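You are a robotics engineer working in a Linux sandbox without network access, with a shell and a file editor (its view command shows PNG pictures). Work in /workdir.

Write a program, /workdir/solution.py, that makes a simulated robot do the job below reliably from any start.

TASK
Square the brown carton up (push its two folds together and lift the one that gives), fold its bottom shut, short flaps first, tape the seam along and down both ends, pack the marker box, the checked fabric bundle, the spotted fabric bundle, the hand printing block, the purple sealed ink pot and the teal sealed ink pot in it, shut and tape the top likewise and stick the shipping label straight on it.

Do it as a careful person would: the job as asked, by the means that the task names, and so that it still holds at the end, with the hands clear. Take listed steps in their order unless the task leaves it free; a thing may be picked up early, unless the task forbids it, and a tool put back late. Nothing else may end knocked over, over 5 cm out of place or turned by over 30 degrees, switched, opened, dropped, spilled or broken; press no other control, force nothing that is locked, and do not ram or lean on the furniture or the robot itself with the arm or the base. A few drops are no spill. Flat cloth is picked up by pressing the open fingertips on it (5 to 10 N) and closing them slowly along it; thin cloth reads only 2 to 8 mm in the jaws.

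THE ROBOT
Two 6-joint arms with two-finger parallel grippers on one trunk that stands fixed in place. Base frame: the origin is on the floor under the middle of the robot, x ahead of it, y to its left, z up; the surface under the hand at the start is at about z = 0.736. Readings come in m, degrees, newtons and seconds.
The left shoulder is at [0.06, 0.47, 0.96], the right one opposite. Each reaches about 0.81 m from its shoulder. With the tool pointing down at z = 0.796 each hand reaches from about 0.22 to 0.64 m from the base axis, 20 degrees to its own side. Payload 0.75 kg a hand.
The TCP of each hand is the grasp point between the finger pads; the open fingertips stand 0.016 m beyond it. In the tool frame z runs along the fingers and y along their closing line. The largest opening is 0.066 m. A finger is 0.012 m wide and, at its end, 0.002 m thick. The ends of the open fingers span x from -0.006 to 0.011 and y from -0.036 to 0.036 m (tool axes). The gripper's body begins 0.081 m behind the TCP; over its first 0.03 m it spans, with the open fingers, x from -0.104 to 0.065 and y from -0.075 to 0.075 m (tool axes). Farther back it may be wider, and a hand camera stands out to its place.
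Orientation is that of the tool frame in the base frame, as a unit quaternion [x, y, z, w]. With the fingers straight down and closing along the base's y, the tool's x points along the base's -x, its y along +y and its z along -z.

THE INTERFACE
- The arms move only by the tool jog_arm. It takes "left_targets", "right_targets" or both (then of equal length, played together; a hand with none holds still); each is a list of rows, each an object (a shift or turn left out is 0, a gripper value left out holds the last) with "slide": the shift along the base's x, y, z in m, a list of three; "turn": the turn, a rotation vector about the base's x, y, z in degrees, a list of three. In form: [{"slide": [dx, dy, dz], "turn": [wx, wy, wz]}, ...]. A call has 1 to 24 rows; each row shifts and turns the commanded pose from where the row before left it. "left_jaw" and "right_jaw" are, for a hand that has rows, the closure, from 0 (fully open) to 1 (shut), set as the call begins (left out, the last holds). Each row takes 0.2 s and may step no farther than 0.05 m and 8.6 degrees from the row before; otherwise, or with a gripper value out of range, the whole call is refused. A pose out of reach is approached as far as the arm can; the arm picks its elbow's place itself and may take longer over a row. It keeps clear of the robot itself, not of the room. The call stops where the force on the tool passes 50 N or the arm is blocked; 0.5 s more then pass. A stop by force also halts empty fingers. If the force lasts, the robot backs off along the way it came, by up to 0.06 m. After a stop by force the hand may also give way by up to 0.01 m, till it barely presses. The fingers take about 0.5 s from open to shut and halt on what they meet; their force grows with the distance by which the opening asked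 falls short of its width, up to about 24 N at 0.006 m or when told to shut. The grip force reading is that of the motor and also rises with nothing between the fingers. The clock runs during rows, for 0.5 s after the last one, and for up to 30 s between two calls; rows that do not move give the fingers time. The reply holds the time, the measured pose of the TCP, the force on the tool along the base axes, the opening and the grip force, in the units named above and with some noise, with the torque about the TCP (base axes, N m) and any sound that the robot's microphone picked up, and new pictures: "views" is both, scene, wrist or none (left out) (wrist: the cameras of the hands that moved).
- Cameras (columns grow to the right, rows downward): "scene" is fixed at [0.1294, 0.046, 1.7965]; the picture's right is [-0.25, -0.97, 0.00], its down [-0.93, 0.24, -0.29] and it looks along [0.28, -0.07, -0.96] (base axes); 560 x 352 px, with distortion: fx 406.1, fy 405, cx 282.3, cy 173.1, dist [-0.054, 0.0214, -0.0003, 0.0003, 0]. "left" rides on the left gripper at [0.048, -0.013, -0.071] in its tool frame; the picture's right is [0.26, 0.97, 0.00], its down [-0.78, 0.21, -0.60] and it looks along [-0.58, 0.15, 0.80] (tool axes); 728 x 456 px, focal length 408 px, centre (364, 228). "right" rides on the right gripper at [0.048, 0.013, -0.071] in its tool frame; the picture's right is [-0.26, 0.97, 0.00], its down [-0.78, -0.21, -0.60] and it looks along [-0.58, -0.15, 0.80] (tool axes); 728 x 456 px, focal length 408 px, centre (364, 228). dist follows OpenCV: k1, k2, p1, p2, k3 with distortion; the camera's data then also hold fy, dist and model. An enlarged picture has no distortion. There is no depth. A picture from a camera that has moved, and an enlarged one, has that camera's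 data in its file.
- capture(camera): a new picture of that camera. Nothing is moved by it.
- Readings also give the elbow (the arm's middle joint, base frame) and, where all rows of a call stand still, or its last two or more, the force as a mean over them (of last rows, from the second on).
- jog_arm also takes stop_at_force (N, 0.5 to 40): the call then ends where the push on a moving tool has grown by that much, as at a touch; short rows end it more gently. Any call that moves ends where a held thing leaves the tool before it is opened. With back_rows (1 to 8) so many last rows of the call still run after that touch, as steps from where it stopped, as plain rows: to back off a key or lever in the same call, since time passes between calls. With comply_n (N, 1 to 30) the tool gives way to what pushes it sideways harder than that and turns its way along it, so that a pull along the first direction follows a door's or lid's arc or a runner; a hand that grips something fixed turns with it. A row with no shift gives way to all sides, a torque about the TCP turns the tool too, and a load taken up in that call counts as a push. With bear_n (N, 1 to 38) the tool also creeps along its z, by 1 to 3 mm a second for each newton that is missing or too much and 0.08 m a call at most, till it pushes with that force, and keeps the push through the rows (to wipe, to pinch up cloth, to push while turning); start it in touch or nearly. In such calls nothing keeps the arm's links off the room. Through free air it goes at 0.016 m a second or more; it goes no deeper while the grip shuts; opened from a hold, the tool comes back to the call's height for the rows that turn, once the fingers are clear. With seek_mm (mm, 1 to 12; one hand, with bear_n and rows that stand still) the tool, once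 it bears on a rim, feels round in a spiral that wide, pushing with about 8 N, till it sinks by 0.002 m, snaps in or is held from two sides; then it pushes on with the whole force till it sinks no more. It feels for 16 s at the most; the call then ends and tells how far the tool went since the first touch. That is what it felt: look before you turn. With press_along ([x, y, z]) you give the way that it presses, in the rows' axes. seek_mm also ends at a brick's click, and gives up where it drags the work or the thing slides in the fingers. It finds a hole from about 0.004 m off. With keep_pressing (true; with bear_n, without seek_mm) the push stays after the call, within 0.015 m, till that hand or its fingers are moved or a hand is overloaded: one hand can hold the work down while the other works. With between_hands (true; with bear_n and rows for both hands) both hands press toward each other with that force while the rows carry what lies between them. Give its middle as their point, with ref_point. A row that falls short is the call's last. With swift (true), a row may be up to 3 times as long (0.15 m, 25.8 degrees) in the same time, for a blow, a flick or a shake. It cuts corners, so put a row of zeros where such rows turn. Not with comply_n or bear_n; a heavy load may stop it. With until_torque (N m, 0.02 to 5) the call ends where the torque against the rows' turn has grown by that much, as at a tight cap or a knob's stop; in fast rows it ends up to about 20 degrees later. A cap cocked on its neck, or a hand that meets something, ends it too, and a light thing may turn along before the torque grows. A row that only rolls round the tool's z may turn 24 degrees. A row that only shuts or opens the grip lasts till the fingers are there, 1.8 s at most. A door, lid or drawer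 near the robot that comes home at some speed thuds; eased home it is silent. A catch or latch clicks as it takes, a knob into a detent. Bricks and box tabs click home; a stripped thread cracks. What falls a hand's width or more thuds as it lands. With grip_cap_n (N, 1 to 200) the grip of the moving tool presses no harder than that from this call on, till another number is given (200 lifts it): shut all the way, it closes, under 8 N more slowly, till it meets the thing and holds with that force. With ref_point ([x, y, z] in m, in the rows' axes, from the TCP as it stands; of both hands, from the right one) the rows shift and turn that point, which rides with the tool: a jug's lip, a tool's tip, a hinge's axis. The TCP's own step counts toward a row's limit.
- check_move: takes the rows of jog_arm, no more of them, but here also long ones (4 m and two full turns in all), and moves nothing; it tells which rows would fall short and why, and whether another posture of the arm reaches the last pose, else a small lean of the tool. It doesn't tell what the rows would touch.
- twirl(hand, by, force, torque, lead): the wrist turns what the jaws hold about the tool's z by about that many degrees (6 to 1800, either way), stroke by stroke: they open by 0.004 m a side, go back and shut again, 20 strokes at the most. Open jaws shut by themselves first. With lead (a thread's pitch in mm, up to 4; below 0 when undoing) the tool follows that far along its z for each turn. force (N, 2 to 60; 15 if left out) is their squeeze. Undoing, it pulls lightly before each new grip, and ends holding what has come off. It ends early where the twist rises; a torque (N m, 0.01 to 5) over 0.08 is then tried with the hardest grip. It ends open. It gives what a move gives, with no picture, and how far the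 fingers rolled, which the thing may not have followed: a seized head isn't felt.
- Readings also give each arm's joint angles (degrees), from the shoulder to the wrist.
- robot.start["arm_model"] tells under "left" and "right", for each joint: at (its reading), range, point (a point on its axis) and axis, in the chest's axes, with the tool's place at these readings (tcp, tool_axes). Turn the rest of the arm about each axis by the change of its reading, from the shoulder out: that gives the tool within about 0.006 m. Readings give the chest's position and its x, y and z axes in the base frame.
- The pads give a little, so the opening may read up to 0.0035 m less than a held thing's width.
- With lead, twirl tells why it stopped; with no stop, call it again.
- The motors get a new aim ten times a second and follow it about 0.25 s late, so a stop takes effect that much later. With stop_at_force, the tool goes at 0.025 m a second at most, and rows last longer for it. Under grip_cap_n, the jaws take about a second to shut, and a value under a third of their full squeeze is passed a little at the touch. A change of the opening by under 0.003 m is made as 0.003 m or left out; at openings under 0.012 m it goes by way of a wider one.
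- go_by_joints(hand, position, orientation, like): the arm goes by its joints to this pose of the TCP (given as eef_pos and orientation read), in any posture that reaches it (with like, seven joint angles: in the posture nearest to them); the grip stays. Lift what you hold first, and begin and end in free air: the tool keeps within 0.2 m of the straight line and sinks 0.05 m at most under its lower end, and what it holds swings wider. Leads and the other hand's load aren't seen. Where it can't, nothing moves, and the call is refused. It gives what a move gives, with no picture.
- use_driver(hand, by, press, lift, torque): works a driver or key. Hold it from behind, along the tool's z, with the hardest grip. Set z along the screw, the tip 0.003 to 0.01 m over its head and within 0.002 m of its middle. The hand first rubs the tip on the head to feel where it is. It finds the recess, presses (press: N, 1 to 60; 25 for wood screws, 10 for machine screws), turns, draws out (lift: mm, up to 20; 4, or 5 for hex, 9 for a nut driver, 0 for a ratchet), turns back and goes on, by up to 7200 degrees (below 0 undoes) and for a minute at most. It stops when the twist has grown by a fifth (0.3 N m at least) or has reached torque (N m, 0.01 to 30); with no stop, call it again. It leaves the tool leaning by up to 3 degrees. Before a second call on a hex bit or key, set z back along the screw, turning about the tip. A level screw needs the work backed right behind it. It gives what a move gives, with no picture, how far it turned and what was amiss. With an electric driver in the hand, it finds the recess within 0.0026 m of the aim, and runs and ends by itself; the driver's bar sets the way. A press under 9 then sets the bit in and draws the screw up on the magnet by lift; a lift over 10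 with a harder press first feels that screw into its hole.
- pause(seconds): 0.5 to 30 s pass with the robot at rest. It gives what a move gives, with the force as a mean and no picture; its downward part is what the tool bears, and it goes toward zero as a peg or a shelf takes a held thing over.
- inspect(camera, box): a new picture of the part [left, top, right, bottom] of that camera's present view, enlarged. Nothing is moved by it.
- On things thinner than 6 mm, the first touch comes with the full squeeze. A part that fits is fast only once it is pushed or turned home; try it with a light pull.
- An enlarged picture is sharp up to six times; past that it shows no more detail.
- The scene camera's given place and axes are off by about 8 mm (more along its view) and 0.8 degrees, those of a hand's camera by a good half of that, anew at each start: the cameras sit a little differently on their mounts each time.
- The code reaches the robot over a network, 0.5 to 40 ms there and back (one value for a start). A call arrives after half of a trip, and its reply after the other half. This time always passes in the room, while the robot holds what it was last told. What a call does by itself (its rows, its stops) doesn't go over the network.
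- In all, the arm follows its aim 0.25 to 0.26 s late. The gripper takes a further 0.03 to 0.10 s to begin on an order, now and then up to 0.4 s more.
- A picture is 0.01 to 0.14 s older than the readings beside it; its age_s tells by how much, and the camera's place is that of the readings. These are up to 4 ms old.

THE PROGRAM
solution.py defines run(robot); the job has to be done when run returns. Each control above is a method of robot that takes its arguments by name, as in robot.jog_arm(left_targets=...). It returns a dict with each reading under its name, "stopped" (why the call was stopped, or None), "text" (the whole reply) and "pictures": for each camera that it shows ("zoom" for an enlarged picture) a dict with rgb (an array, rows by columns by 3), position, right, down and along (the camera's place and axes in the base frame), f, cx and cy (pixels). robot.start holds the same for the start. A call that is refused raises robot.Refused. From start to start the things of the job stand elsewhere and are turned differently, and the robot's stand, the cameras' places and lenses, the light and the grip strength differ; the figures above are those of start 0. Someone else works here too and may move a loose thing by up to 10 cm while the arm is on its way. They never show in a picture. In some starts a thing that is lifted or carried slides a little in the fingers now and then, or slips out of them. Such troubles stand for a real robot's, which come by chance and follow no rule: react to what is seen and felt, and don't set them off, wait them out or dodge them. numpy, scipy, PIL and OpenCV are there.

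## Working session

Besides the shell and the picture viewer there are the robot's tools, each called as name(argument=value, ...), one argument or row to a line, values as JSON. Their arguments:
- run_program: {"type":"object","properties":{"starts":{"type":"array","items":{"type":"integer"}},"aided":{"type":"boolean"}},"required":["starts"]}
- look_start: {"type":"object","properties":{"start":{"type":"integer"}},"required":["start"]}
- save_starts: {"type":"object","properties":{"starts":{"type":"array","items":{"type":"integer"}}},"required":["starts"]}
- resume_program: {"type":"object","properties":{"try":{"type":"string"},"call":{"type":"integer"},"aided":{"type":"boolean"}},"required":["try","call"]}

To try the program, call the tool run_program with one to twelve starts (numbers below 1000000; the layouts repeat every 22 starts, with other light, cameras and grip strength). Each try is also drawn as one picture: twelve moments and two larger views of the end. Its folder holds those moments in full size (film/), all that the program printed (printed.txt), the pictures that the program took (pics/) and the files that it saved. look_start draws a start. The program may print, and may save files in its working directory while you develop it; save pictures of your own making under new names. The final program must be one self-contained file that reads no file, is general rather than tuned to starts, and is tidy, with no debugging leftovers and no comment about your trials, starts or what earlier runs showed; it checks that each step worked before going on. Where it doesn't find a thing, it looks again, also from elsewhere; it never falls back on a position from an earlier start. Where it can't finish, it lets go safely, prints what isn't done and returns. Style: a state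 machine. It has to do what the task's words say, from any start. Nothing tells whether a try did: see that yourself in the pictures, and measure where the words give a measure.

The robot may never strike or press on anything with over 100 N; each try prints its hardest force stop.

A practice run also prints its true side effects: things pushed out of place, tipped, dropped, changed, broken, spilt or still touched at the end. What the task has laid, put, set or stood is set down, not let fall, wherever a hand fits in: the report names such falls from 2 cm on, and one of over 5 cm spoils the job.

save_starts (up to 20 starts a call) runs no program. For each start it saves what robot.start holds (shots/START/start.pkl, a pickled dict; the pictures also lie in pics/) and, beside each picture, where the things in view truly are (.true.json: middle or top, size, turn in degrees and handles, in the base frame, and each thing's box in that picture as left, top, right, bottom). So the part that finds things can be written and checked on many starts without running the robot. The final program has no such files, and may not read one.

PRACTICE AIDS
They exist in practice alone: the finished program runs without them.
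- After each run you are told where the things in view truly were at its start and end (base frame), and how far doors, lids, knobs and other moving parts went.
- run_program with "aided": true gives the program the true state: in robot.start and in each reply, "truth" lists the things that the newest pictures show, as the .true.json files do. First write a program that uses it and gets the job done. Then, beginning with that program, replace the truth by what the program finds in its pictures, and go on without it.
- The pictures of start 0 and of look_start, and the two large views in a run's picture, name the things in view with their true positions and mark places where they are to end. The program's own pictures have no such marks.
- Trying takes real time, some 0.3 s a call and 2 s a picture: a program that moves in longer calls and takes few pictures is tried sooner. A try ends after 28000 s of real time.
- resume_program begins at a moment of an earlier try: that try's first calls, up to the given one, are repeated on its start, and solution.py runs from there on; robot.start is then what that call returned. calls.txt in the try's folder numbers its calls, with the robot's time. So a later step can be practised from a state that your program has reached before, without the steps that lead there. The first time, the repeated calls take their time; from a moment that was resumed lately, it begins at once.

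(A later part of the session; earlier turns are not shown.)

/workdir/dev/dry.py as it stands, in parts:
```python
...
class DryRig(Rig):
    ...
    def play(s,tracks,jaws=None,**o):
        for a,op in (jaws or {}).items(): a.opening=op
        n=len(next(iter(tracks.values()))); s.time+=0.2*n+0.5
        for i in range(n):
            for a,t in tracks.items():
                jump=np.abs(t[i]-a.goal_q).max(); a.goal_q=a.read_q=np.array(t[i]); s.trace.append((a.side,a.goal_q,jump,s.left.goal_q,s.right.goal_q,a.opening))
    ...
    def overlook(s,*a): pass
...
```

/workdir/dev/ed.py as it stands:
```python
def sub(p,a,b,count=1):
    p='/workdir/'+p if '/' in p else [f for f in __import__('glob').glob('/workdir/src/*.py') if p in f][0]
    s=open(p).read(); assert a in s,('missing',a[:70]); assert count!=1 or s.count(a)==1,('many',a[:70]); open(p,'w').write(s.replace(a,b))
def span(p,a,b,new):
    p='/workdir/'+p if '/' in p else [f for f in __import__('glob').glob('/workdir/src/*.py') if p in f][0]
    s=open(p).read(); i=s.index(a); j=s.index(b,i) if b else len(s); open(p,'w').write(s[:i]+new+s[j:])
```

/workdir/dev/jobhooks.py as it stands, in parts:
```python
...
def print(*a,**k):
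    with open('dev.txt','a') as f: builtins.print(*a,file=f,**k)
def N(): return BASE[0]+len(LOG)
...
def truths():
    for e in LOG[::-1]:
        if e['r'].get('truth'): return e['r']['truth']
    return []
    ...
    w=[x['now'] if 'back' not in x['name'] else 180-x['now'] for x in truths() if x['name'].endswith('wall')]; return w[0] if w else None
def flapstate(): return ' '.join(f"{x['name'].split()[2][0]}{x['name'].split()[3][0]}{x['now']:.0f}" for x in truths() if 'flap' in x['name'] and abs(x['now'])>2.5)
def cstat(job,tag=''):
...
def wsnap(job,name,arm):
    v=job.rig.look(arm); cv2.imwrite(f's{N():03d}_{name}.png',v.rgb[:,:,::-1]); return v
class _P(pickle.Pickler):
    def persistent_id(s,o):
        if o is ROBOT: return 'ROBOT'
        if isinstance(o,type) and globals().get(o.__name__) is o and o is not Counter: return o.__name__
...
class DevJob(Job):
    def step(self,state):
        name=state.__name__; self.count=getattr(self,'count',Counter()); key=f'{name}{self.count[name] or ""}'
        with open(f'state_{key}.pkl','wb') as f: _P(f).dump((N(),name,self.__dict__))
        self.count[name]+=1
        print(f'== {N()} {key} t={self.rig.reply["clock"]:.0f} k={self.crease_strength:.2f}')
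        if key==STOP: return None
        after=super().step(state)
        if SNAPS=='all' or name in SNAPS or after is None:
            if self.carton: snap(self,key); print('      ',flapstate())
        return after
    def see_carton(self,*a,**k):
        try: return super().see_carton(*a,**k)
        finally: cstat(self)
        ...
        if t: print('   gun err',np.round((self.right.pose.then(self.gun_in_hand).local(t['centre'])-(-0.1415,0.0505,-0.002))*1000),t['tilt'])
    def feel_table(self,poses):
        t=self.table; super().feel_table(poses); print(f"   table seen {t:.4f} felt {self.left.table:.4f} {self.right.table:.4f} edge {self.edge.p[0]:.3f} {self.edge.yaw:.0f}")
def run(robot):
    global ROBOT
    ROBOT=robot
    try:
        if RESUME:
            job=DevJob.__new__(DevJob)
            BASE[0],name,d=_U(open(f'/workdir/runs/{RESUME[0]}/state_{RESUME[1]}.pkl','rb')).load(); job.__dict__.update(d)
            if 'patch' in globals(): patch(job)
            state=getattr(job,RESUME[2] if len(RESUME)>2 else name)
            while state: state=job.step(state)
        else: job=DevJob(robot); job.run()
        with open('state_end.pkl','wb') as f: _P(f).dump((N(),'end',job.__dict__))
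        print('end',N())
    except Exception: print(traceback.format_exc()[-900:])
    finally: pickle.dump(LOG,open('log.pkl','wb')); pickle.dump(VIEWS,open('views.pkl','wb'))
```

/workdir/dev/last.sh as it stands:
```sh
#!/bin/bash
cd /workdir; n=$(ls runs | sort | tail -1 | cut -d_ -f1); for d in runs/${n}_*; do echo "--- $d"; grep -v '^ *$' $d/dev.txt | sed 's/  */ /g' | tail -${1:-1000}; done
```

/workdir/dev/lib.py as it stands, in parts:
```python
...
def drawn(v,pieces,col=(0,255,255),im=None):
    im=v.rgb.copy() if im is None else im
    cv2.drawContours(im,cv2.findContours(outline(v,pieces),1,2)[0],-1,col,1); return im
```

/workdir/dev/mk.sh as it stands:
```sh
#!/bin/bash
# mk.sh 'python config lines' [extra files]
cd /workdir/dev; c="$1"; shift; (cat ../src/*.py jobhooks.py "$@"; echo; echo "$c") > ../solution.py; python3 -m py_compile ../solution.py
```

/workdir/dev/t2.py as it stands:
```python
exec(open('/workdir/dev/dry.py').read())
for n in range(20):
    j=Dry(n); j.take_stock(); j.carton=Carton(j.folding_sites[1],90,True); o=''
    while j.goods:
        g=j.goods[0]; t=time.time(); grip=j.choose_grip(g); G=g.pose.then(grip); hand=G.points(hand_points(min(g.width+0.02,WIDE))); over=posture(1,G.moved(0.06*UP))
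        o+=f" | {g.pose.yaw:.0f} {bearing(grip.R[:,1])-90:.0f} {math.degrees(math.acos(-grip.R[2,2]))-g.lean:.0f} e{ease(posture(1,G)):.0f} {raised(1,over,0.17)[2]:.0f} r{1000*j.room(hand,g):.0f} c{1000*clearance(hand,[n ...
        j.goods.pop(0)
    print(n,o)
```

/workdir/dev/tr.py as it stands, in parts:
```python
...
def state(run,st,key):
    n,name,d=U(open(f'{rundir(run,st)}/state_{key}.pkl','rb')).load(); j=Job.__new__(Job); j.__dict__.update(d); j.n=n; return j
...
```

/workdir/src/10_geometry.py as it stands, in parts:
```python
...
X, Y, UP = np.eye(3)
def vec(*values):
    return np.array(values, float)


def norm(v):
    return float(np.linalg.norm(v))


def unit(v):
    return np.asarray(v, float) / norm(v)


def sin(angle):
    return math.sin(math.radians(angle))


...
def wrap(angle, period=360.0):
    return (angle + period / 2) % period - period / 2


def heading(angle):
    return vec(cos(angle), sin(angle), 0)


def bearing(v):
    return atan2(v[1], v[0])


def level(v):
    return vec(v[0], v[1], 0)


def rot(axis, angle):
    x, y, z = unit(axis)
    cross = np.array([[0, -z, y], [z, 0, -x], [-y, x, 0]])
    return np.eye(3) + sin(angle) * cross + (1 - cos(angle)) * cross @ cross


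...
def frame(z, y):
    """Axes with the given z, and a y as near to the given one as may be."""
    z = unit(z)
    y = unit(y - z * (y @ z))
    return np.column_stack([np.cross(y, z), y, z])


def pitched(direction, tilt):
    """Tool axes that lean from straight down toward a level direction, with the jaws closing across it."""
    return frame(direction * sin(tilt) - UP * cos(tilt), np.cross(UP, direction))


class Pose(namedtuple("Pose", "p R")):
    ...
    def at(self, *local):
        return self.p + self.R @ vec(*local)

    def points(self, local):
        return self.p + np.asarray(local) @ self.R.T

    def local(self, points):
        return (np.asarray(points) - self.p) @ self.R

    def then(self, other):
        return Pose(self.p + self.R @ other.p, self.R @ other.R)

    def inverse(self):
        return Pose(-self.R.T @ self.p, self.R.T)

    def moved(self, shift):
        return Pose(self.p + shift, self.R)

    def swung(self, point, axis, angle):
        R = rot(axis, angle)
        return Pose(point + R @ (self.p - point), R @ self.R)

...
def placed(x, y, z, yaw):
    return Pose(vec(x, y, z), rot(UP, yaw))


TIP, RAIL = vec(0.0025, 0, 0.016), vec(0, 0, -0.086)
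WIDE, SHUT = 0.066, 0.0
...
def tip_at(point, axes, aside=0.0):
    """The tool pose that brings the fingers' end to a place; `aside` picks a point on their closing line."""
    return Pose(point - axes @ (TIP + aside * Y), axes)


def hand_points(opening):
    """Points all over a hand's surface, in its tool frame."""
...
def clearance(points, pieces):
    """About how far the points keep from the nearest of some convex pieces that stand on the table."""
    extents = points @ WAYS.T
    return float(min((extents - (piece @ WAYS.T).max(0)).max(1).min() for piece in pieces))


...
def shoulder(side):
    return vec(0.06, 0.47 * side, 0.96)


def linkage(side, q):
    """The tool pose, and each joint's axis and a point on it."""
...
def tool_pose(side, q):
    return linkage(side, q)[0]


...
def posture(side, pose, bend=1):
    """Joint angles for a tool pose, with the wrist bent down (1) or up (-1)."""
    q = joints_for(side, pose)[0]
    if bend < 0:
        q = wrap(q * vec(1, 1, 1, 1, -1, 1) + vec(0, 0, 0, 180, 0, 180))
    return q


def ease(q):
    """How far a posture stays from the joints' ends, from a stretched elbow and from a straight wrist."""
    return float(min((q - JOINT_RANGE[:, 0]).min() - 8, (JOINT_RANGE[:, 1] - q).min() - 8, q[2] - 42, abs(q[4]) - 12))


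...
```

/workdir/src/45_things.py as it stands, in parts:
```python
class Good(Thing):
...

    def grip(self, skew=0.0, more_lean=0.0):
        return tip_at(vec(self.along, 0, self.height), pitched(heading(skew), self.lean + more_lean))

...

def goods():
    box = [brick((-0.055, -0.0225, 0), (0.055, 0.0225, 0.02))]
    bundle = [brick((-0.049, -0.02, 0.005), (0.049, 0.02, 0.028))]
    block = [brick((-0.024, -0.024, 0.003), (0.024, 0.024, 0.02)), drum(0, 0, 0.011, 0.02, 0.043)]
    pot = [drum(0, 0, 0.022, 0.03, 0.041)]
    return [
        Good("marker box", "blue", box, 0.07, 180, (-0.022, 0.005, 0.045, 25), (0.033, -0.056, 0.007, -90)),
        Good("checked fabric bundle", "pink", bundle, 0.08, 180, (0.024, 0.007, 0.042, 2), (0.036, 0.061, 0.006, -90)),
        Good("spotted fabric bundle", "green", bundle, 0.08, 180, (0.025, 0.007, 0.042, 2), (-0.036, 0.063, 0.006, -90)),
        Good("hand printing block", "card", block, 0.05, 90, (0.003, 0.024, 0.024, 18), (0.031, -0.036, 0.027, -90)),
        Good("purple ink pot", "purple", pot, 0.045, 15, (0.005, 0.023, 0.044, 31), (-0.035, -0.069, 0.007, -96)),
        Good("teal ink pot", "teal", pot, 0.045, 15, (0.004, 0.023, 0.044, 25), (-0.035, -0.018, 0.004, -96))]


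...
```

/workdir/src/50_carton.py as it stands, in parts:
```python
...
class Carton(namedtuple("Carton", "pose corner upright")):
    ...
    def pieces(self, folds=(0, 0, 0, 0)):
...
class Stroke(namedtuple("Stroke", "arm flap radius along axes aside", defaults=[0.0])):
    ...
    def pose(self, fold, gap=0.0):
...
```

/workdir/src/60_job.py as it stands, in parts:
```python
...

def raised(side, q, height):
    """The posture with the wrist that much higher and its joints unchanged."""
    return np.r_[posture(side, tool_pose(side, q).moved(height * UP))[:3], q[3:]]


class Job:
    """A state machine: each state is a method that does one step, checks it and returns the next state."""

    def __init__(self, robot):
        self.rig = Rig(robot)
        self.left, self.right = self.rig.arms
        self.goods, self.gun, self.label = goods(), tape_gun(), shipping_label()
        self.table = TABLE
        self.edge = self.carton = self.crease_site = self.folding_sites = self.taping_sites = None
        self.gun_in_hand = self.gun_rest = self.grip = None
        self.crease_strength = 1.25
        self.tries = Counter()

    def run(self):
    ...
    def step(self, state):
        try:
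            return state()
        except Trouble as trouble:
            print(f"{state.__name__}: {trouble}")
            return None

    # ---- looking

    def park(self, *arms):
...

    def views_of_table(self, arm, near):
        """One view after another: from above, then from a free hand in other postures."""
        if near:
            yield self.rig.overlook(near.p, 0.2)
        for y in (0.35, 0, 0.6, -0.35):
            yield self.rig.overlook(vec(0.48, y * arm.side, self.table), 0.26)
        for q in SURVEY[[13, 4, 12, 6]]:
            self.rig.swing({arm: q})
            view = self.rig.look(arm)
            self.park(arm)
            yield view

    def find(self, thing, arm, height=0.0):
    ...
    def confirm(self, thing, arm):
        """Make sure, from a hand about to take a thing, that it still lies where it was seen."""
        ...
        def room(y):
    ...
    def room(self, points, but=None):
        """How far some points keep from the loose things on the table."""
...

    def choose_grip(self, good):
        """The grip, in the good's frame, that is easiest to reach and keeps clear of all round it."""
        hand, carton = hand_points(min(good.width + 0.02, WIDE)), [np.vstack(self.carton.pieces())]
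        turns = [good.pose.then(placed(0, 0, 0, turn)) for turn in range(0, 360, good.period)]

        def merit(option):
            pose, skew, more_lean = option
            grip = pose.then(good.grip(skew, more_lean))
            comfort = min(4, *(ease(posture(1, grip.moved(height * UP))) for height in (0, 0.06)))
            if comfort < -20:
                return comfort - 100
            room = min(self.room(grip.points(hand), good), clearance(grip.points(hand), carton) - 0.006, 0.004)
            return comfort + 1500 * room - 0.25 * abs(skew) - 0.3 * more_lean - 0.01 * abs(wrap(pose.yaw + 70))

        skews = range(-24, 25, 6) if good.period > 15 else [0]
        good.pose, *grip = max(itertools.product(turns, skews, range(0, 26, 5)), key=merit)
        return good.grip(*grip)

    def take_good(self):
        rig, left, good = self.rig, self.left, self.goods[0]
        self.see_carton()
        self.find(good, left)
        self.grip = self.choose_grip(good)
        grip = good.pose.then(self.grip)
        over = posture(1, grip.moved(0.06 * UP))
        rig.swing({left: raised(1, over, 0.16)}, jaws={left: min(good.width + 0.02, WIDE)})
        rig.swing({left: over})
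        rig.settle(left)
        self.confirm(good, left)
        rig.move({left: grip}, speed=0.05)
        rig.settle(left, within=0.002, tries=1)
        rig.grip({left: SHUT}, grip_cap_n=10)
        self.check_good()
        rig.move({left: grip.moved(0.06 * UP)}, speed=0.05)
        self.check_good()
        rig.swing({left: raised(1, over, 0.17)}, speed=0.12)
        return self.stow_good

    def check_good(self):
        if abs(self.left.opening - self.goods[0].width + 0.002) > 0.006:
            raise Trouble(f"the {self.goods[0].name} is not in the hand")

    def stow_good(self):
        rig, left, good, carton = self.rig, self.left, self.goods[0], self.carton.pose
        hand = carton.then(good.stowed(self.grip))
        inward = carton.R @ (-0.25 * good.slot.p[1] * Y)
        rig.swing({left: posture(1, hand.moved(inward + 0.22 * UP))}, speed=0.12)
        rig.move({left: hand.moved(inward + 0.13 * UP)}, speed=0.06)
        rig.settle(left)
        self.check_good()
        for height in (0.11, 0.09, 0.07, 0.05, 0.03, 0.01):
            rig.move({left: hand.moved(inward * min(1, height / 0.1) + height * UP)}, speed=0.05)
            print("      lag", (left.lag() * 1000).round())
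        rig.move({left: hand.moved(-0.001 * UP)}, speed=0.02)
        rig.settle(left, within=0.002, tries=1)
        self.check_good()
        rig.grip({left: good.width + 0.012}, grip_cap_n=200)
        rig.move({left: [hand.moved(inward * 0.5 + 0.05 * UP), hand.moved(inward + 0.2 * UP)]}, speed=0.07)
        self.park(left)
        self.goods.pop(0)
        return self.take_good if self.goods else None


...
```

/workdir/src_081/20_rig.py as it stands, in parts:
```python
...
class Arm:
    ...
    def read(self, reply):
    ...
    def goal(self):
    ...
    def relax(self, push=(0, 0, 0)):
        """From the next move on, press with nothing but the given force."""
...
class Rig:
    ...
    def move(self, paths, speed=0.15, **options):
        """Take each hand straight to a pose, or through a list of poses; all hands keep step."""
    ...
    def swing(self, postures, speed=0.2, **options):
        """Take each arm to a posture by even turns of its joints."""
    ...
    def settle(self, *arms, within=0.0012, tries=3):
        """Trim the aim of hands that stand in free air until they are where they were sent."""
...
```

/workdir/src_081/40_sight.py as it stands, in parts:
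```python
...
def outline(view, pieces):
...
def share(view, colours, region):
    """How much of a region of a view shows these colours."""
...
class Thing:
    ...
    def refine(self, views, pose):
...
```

```bash
cd /workdir; cat > tmp/e.py <<'EOF'
exec(open('/workdir/dev/ed.py').read())
span('45_','    def grip(self','def goods','''    def grip(self, skew=0.0, roll=0.0):
        """The hand's pose in the good's frame. Shutting jaws turn the good until neither skew nor roll is left."""
        tip = vec(self.along, 0, self.height + 0.02 * abs(sin(roll)))
        return tip_at(tip, rot(X, roll) @ pitched(heading(skew), self.lean))

    def stowed(self):
        """The hand's pose in the carton. It only just fits between the long flaps, so it rolls to reach aside."""
        upright = self.slot.then(self.grip())
        rolled = [upright.swung(upright.at(*TIP), Y, roll) for roll in np.arange(-25, 25, 0.5)]
        hand = min(rolled, key=lambda pose: abs(pose.at(*RAIL)[0]))
        foot = np.vstack(self.pieces) * vec(1, 1, 0)
        return hand.moved((self.slot.p[2] - hand.then(self.grip().inverse()).points(foot)[:, 2].min()) * UP)


''')
sub('45_','(-0.035, -0.069','(-0.037, -0.069'); sub('45_','(-0.035, -0.018','(-0.036, -0.018')
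span('60_','def raised','class Job','''def raised(side, q, height):
    """The posture with the wrist that much higher, drawn in if need be, and with its joints unchanged."""
    wrist = linkage(side, q)[2][3] + height * UP - shoulder(side)
    surplus = max(norm(level(wrist)) - math.sqrt(0.575 ** 2 - wrist[2] ** 2), 0)
    return np.r_[posture(side, tool_pose(side, q).moved(height * UP - surplus * unit(level(wrist))))[:3], q[3:]]


''')
span('60_','    def choose_grip','    def check_good','''    def choose_grip(self, good):
        """The hand's pose on a good that is easy to reach and keeps clear of all round it."""
        hand, carton = hand_points(min(good.width + 0.02, WIDE)), [np.vstack(self.carton.pieces())]

        def grip(turn, skew, roll):
            return good.pose.then(placed(0, 0, 0, turn)).then(good.grip(skew, roll))

        def merit(option):
            pose, (_, skew, roll) = grip(*option), option
            q = posture(1, pose)
            handy = min(ease(q), 3) - 0.3 * abs(skew) - 0.6 * abs(roll) - 0.01 * abs(q[5] + 40)
            if handy < -25:
                return handy - 100
            return handy + 1500 * min(self.room(pose.points(hand), good), clearance(pose.points(hand), carton) - 0.006, 0.004)

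        skews, rolls = (range(-20, 21, 5), range(-8, 9, 4)) if good.period > 15 else ([0], [0])
        return grip(*max(itertools.product(range(0, 360, good.period), skews, rolls), key=merit))

    def take_good(self):
        rig, left, good = self.rig, self.left, self.goods[0]
        self.see_carton()
        self.find(good, left)
        grip = self.choose_grip(good)
        over = posture(1, grip.moved(0.045 * UP))
        rig.swing({left: raised(1, over, 0.17)}, jaws={left: min(good.width + 0.02, WIDE)})
        rig.swing({left: over})
        rig.settle(left)
        self.confirm(good, left)
        rig.move({left: grip}, speed=0.05)
        rig.settle(left, within=0.002, tries=1)
        rig.grip({left: SHUT}, grip_cap_n=10)
        self.check_good()
        rig.move({left: grip.moved(0.045 * UP)}, speed=0.05)
        self.check_good()
        rig.swing({left: raised(1, over, 0.19)}, speed=0.12)
        return self.stow_good

''')
sub('60_','good.stowed(self.grip)','good.stowed()')
sub('60_',' = self.grip = None',' = None')
sub('60_','good.width + 0.012','good.width + 0.009')
sub('dev/t2.py','grip=j.choose_grip(g); G=g.pose.then(grip)','G=j.choose_grip(g); grip=g.pose.inverse().then(G)')
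sub('dev/t2.py',"{g.pose.yaw:.0f} {bearing(grip.R[:,1])-90:.0f} {math.degrees(math.acos(-grip.R[2,2]))-g.lean:.0f} e{ease(posture(1,G)):.0f} {raised(1,over,0.17)[2]:.0f}","{wrap(bearing(grip.R[:,1])-90,g.period):.0f} {57*grip.R[2,1]:.0f} e{ease(posture(1,G)):.0f}")
sub('dev/t2.py',"    print(n,o)","    print(n,o[:72])")
sub('dev/jobhooks.py',"    def feel_table",'''    def confirm(self,thing,arm):
        v=wsnap(self,'over',arm); p=thing.refine([v],thing.pose); cv2.imwrite(f's{N():03d}_over.png',drawn(v,thing.at(p))[:,:,::-1])
        ts=[t for t in truths() if t['name'][-7:]==thing.name[-7:]]; t=min(ts,key=lambda t:norm(t['centre']-p.p),default=None)
        if t and thing is not self.gun: print('   ',thing.name,'scene err',(thing.pose.local(t['centre'])*1000).round()[:2],round(wrap(thing.pose.yaw-t['yaw'],90)),'hand err',(p.local(t['centre'])*1000).round()[:2],round(wrap(p.yaw-t['yaw'],90)),f'share {share(v,thing.colours,outline(v,thing.at(p))):.2f}')
        super().confirm(thing,arm)
    def stow_good(self):
        after=super().stow_good(); self.rig.overlook(self.carton.middle,0.2)
        print('    in:',*[f"{t['name'][:4]} {(self.carton.pose.local(t['centre'])*1000).round()} {t.get('tilt')}" for t in truths() if 'carton' not in t['name'] and np.abs(self.carton.pose.local(t['centre'])).max()<0.12],flapstate())
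        return after
    def feel_table''')
sub('dev/jobhooks.py',"class _P(",'''def drawn(v,pieces,col=(0,255,255)):
    im=v.rgb.copy(); cv2.drawContours(im,cv2.findContours(outline(v,pieces),1,2)[0],-1,col,1); return im
class _P(''')
sub('dev/jobhooks.py',"if 'flap' in x['name'] and abs(x['now'])>2.5)","if 'flap' in x['name'] and abs(x['now'])>2.5 and abs(x['now']-90)>0.7)")
EOF
python3 tmp/e.py; python3 dev/t2.py;  dev/mk.sh "SNAPS=('stow_good',); RESUME=('088_start1','stand_up1')
def patch(j):
    j.goods=goods(); j.taping_sites=j.sites; j.folding_sites=[j.first_site,placed(0.385,0,j.table,2)]
    for g in j.goods: j.find(g,j.left)"
```

```text
0  | 0 0 e2 r14 c166 | 0 0 e19 r35 c136 | 0 0 e21 r34 c143 | -0 0 e22 r31 
1  | 0 0 e5 r13 c189 | 0 0 e18 r35 c149 | 0 0 e22 r33 c166 | -0 0 e23 r32 
2  | 0 4 e4 r11 c188 | 0 0 e20 r34 c147 | 0 0 e19 r34 c167 | -0 0 e21 r32 
3  | 20 7 e1 r62 c209 | 0 0 e14 r33 c217 | 0 0 e22 r59 c242 | -0 0 e26 r16
4  | 0 0 e15 r29 c147 | 0 0 e15 r6 c152 | 0 0 e22 r78 c221 | -0 0 e17 r13 
5  | 5 8 e3 r6 c168 | 0 0 e22 r35 c134 | 0 0 e16 r34 c150 | -0 0 e18 r31 c
6  | 20 7 e2 r6 c170 | 0 0 e26 r35 c122 | 0 0 e11 r34 c140 | -0 0 e13 r32 
7  | 5 8 e3 r7 c148 | 0 0 e23 r35 c117 | 0 0 e16 r34 c128 | -0 0 e17 r31 c
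8  | 0 0 e12 r13 c214 | 0 0 e15 r35 c189 | 0 0 e28 r34 c204 | -0 0 e28 r31
9  | 20 7 e-3 r21 c131 | 0 0 e21 r39 c167 | 0 0 e17 r9 c167 | -0 0 e15 r70
10  | 20 7 e3 r14 c149 | 0 0 e24 r25 c154 | 0 0 e16 r16 c117 | -0 0 e20 r22
11  | 0 8 e2 r28 c110 | 0 0 e21 r65 c145 | 0 0 e11 r49 c138 | -0 0 e19 r17 
12  | -10 -8 e3 r14 c150 | 0 0 e18 r53 c197 | 0 0 e19 r39 c187 | -0 0 e13 r
13  | 0 -8 e3 r13 c177 | 0 0 e22 r25 c256 | 0 0 e19 r59 c215 | -0 0 e12 r51
14  | 0 0 e6 r31 c171 | 0 0 e12 r42 c199 | 0 0 e27 r26 c165 | -0 0 e25 r43 
15  | 20 7 e-4 r6 c159 | 0 0 e28 r35 c97 | 0 0 e7 r34 c129 | -0 0 e9 r31 c6
16  | 0 8 e2 r8 c164 | 0 0 e22 r35 c136 | 0 0 e16 r34 c148 | -0 0 e18 r31 c
17  | 15 8 e2 r6 c159 | 0 0 e25 r33 c88 | 0 0 e9 r51 c124 | 0 0 e9 r46 c36 
18  | 20 7 e3 r6 c148 | 0 0 e25 r35 c103 | 0 0 e12 r33 c117 | -0 0 e14 r31 
19  | 5 0 e3 r11 c199 | 0 0 e21 r34 c159 | 0 0 e21 r33 c173 | -0 0 e22 r31 
```

resume_program(
  try="088_start1",
  call=382,
  aided=true,
)

```text
start 1: the program ran to its end; ended at 496 s after 39 calls; force stops 0; side effects: none; picture: runs/089_start1/film.png
truly, at the start (base frame, m): brown carton middle [0.454, 0.067, 0.736], turned -85.0 degrees; marker box middle [0.611, 0.305, 0.744], turned -89.0 degrees; brown carton inside top [0.41, 0.064, 0.822], turned -85.0 degrees; checked fabric bundle middle [0.352, 0.35, 0.75], turned -80.0 degrees; spotted fabric bundle middle [0.496, 0.361, 0.75], turned -80.0 degrees; hand printing block middle [0.514, 0.263, 0.755], turned -77.0 degrees; sealed ink pot middle [0.335, 0.248, 0.754], turned -65.0 degrees; sealed ink pot middle [0.424, 0.255, 0.754], turned -65.0 degrees; shipping label middle [0.492, -0.471, 0.809], turned -85.0 degrees; brown carton back bottom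 flap middle [0.374, -0.11, 0.745], turned to 0.0 degrees (shut 90.0, open 0.0); brown carton back wall middle [0.468, -0.102, 0.745], turned to 178.0 degrees (shut 90.0, open 0.0); brown carton front bottom flap middle [0.361, 0.06, 0.736], turned to 0.0 degrees (shut 90.0, open 0.0); brown carton left bottom flap middle [0.362, 0.095, 0.743], turned to 0.0 degrees (shut 90.0, open 0.0); brown carton left wall middle [0.452, 0.102, 0.743], turned to 2.0 degrees (shut 90.0, open 0.0); brown carton back top flap middle [0.561, -0.095, 0.745], turned to 0.0 degrees (shut 90.0, open 0.0); tissue paper pack middle [0.536, 0.56, 0.749], turned -83.0 degrees
truly, at the end (base frame, m): brown carton middle [0.475, 0.0, 0.786], turned -88.0 degrees; marker box middle [0.586, 0.396, 0.744], turned -90.0 degrees; brown carton inside top [0.388, -0.003, 0.742], turned -88.0 degrees; checked fabric bundle middle [0.352, 0.35, 0.75], turned -80.0 degrees; spotted fabric bundle middle [0.496, 0.361, 0.75], turned -80.0 degrees; hand printing block middle [0.514, 0.263, 0.755], turned -77.0 degrees; sealed ink pot middle [0.335, 0.248, 0.754], turned -65.0 degrees; sealed ink pot middle [0.424, 0.255, 0.754], turned -65.0 degrees; shipping label middle [0.492, -0.471, 0.809], turned -85.0 degrees; tissue paper pack middle [0.536, 0.56, 0.749], turned -83.0 degrees; brown carton left wall middle [0.384, 0.116, 0.786], turned to 87.7 degrees (shut 90.0, open 0.0); brown carton left top flap middle [0.384, 0.116, 0.876], turned to -0.9 degrees (shut 90.0, open 0.0); table sign middle [0.869, 0.531, 0.782], turned -71.0 degrees; leaflet middle [0.815, 0.056, 0.867], turned -85.0 degrees; brown carton left bottom flap middle [0.387, 0.072, 0.739], turned to 89.8 degrees (shut 90.0, open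 0.0); brown carton front top flap middle [0.475, 0.0, 0.88], turned to -0.3 degrees (shut 90.0, open 0.0)
truly, parts that move: brown carton back bottom flap turns from 90 (shut) to 0 (open) degrees: 0 at the start, 0 to 90.2 on the way, 90.1 at the end; brown carton back wall turns from 90 (shut) to 0 (open) degrees: 178 at the start, 92.3 to 178 on the way, 92.3 at the end; brown carton front bottom flap turns from 90 (shut) to 0 (open) degrees: 0 at the start, 0 to 90.2 on the way, 90.1 at the end; brown carton left bottom flap turns from 90 (shut) to 0 (open) degrees: 0 at the start, 0 to 90 on the way, 89.8 at the end; brown carton left wall turns from 90 (shut) to 0 (open) degrees: 2 at the start, 2 to 87.7 on the way, 87.7 at the end; brown carton back top flap turns from 90 (shut) to 0 (open) degrees: 0 at the start, 0 to 0.9 on the way, 0.9 at the end; brown carton right bottom flap turns from 90 (shut) to 0 (open) degrees: 90 at the start, 89.8 to 90 on the way, 89.8 at the end; brown carton right wall turns from 90 (shut) to 0 (open) degrees: 87.7 at the start, 87.7 to 87.7 on the way, 87.7 at the end
```

```bash
cd /workdir; dev/last.sh | cut -c1-250 | sed -z 's/\n lag / /g'
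```

```text
--- runs/089_start1
== 394 stand_up1 t=455 k=0.72
 card 0.89 table 0.008 407 seen [ 0.388 -0.005] 2 th 90/88 err [-173. -8. -2.] 0.1 t90 
== 407 let_go t=480 k=0.72
== 410 take_good t=488 k=0.72
 card 0.97 table 0.016 411 seen [ 0.389 -0.006] 2 th 90/None err [-173. -9. 1.] -0.2 t90 
 marker box scene err [-91. -23.] 1 hand err [ 45. -36.] -36 share 0.00
take_good: the marker box has been moved
end 421
```

```bash
cd /workdir; cat > tmp/e.py <<'EOF'
exec(open('/workdir/dev/ed.py').read())
sub('60_','''            print(f"{state.__name__}: {trouble}")
            return None
''','''            print(f"{state.__name__}: {trouble}")
            self.tries[state.__name__] += 1
            return self.remedy if self.tries[state.__name__] < 4 else None
''')
sub('60_','''        self.tries = Counter()
''','''        self.tries, self.remedy = Counter(), None
''')
sub('60_','''    def views_of_table''','''    def withdraw(self, arm, height=0.22):
        """Raise a hand's fingertips straight up to a height above the table, and park it."""
        arm.relax()
        rise = self.table + height - arm.goal.at(*TIP)[2]
        if rise > 0:
            steps = np.linspace(0, rise, int(rise / 0.015) + 2)[1:]
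            self.rig.play({arm: [raised(arm.side, arm.goal_q, step) for step in steps]})
        self.park(arm)

    def views_of_table''')
sub('60_','''        rig, left, good = self.rig, self.left, self.goods[0]
        self.see_carton()
''','''        rig, left, good = self.rig, self.left, self.goods[0]
        self.remedy = self.leave_good
        self.see_carton()
''')
sub('60_','''    def check_good''','''    def leave_good(self):
        self.rig.grip({self.left: min(self.goods[0].width + 0.02, WIDE)})
        self.withdraw(self.left)
        return self.take_good

    def check_good''')
sub('60_','''        self.goods.pop(0)
''','''        self.goods.pop(0)
        self.tries.clear()
''')
sub('dev/jobhooks.py',"_P(f).dump((N(),name,self.__dict__))","_P(f).dump((N(),name,dict(self.__dict__,remedy=getattr(getattr(self,'remedy',None),'__name__',None))))")
sub('dev/jobhooks.py',"_P(f).dump((N(),'end',job.__dict__))","_P(f).dump((N(),'end',dict(job.__dict__,remedy=None)))")
sub('dev/jobhooks.py',"job.__dict__.update(d)","job.__dict__.update(d); job.remedy=getattr(job,d.get('remedy') or '',None)")
EOF
python3 tmp/e.py; dev/mk.sh "SNAPS=('stow_good',); RESUME=('089_start1','end','leave_good')"
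```

```text
(no output)
```

resume_program(
  try="089_start1",
  call=421,
  aided=true,
)

```text
start 1: the program ran to its end; ended at 702 s after 147 calls; force stops 0; side effects: kit spotted was dropped, not set down; spotted fabric bundle was let fall 26 cm into its place; picture: runs/090_start1/film.png
truly, at the start (base frame, m): brown carton middle [0.454, 0.067, 0.736], turned -85.0 degrees; marker box middle [0.611, 0.305, 0.744], turned -89.0 degrees; brown carton inside top [0.41, 0.064, 0.822], turned -85.0 degrees; checked fabric bundle middle [0.352, 0.35, 0.75], turned -80.0 degrees; spotted fabric bundle middle [0.496, 0.361, 0.75], turned -80.0 degrees; hand printing block middle [0.514, 0.263, 0.755], turned -77.0 degrees; sealed ink pot middle [0.335, 0.248, 0.754], turned -65.0 degrees; sealed ink pot middle [0.424, 0.255, 0.754], turned -65.0 degrees; shipping label middle [0.492, -0.471, 0.809], turned -85.0 degrees; brown carton back bottom flap middle [0.374, -0.11, 0.745], turned to 0.0 degrees (shut 90.0, open 0.0); brown carton back wall middle [0.468, -0.102, 0.745], turned to 178.0 degrees (shut 90.0, open 0.0); brown carton front bottom flap middle [0.361, 0.06, 0.736], turned to 0.0 degrees (shut 90.0, open 0.0); brown carton left bottom flap middle [0.362, 0.095, 0.743], turned to 0.0 degrees (shut 90.0, open 0.0); brown carton left wall middle [0.452, 0.102, 0.743], turned to 2.0 degrees (shut 90.0, open 0.0); brown carton back top flap middle [0.561, -0.095, 0.745], turned to 0.0 degrees (shut 90.0, open 0.0); tissue paper pack middle [0.536, 0.56, 0.749], turned -83.0 degrees
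truly, at the end (base frame, m): brown carton middle [0.475, 0.0, 0.786], turned -88.0 degrees; marker box middle [0.426, -0.062, 0.751], turned -86.0 degrees; brown carton inside top [0.388, -0.003, 0.742], turned -88.0 degrees; checked fabric bundle middle [0.423, 0.053, 0.757], turned -179.0 degrees; spotted fabric bundle middle [0.676, 0.317, 0.75], turned -66.0 degrees; hand printing block middle [0.514, 0.263, 0.755], turned -77.0 degrees; sealed ink pot middle [0.335, 0.248, 0.754], turned -65.0 degrees; sealed ink pot middle [0.424, 0.255, 0.754], turned -65.0 degrees; shipping label middle [0.492, -0.471, 0.809], turned -85.0 degrees; tissue paper pack middle [0.536, 0.56, 0.749], turned -83.0 degrees; leaflet middle [0.815, 0.056, 0.867], turned -85.0 degrees; table sign middle [0.869, 0.531, 0.782], turned -71.0 degrees; brown carton left wall middle [0.384, 0.116, 0.786], turned to 87.7 degrees (shut 90.0, open 0.0); brown carton left top flap middle [0.384, 0.116, 0.876], turned to -0.9 degrees (shut 90.0, open 0.0); brown carton left bottom flap middle [0.387, 0.072, 0.739], turned to 89.8 degrees (shut 90.0, open 0.0); brown carton front top flap middle [0.475, 0.0, 0.88], turned to -0.3 degrees (shut 90.0, open 0.0)
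truly, parts that move: brown carton back bottom flap turns from 90 (shut) to 0 (open) degrees: 0 at the start, 0 to 0 on the way, 0 at the end; brown carton back wall turns from 90 (shut) to 0 (open) degrees: 178 at the start, 178 to 178 on the way, 178 at the end; brown carton front bottom flap turns from 90 (shut) to 0 (open) degrees: 0 at the start, 0 to 90.1 on the way, 90.1 at the end; brown carton left bottom flap turns from 90 (shut) to 0 (open) degrees: 0 at the start, 0 to 89.8 on the way, 89.8 at the end; brown carton left wall turns from 90 (shut) to 0 (open) degrees: 2 at the start, 2 to 87.7 on the way, 87.7 at the end; brown carton back top flap turns from 90 (shut) to 0 (open) degrees: 0 at the start, 0 to 0.9 on the way, 0.9 at the end; brown carton right top flap turns from 90 (shut) to 0 (open) degrees: 1.2 at the start, 1.1 to 1.2 on the way, 1.1 at the end; brown carton front top flap turns from 90 (shut) to 0 (open) degrees: 1.2 at the start, -14.8 to 1.2 on the way, -0.3 at the end
```

```bash
cd /workdir; dev/last.sh | cut -c1-250 | sed -z 's/\n lag / /g; s/\. / /g; s/\.\]/]/g'
```

```text
--- runs/090_start1
== 421 leave_good t=496 k=0.72
== 424 take_good1 t=504 k=0.72
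 card 0.97 table 0.016 425 seen [ 0.389 -0.006] 2 th 90/None err [-173 -9 1] -0.2 t90 
 marker box scene err [ 0 -0] -1 hand err [6 1] 2 share 0.63
== 439 stow_good t=522 k=0.72 [-1 0 -3] [-2 -1 -1] [-1 -4 2] [-4 -2 -1] [-4 -1 -2] [-2 -2 -1]
 in: mark [ 36 -57 18] 0 
== 456 take_good2 t=548 k=0.72
 card 0.88 table 0.020 457 seen [ 0.389 -0.006] 2 th 90/None err [-173 -9 1] -0.2 t90 
 checked fabric bundle scene err [-0 -0] -1 hand err [ 1 -0] -1 share 0.56
== 469 stow_good1 t=563 k=0.72 [-0 -0 -3] [ 0 1 -5] [ 0 0 -3] [ 0 -0 -2] [-1 2 -3] [-1 2 -3]
 in: mark [ 36 -57 18] 0 chec [36 58 24] 0 
== 487 take_good3 t=589 k=0.72
 card 0.81 table 0.019 488 seen [ 0.389 -0.006] 2 th 90/None err [-173 -9 1] -0.2 t90 
 spotted fabric bundle scene err [-2 -0] -1 hand err [1 0] -1 share 0.55
== 502 stow_good2 t=606 k=0.72
stow_good: the left arm cannot take the posture [ 51 58 12 20 120 -29]
== 503 leave_good1 t=606 k=0.72
504 NOTE heard: thud
== 505 take_good4 t=611 k=0.72
 card 0.81 table 0.020 506 seen [ 0.389 -0.006] 2 th 90/None err [-173 -9 1] -0.2 t90 
 spotted fabric bundle scene err [-0 0] 0 hand err [-2 -1] 1 share 0.54
== 520 stow_good3 t=630 k=0.72
stow_good: the left arm cannot take the posture [ 51 58 12 20 120 -29]
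== 521 leave_good2 t=630 k=0.72
522 NOTE heard: thud
== 523 take_good5 t=636 k=0.72
 card 0.81 table 0.020 524 seen [ 0.389 -0.006] 2 th 90/None err [-173 -9 1] -0.2 t90 
 spotted fabric bundle scene err [-1 0] 1 hand err [-4 -2] 2 share 0.54
take_good: the left hand cannot reach [0.65 0.31 0.79]
== 530 leave_good3 t=644 k=0.72
== 533 take_good6 t=654 k=0.72
 card 0.81 table 0.020 534 seen [ 0.389 -0.006] 2 th 90/None err [-173 -9 1] -0.2 t90 
 spotted fabric bundle scene err [-1 0] 0 hand err [-2 -2] 1 share 0.55
take_good: the left hand cannot reach [0.65 0.31 0.78]
== 543 leave_good4 t=664 k=0.72
== 546 take_good7 t=674 k=0.72
 card 0.81 table 0.020 547 seen [ 0.389 -0.006] 2 th 90/None err [-173 -9 1] -0.2 t90 
 spotted fabric bundle scene err [ 0 -0] 1 hand err [-3 -3] 1 share 0.61
take_good: the left hand cannot reach [0.65 0.31 0.77]
== 554 leave_good5 t=682 k=0.72
== 557 take_good8 t=692 k=0.72
 card 0.81 table 0.020 558 seen [ 0.389 -0.006] 2 th 90/None err [-173 -9 1] -0.2 t90 
 spotted fabric bundle scene err [ 1 -0] 1 hand err [-3 -2] 2 share 0.55
take_good: the left hand cannot reach [0.65 0.31 0.77]
end 568
```

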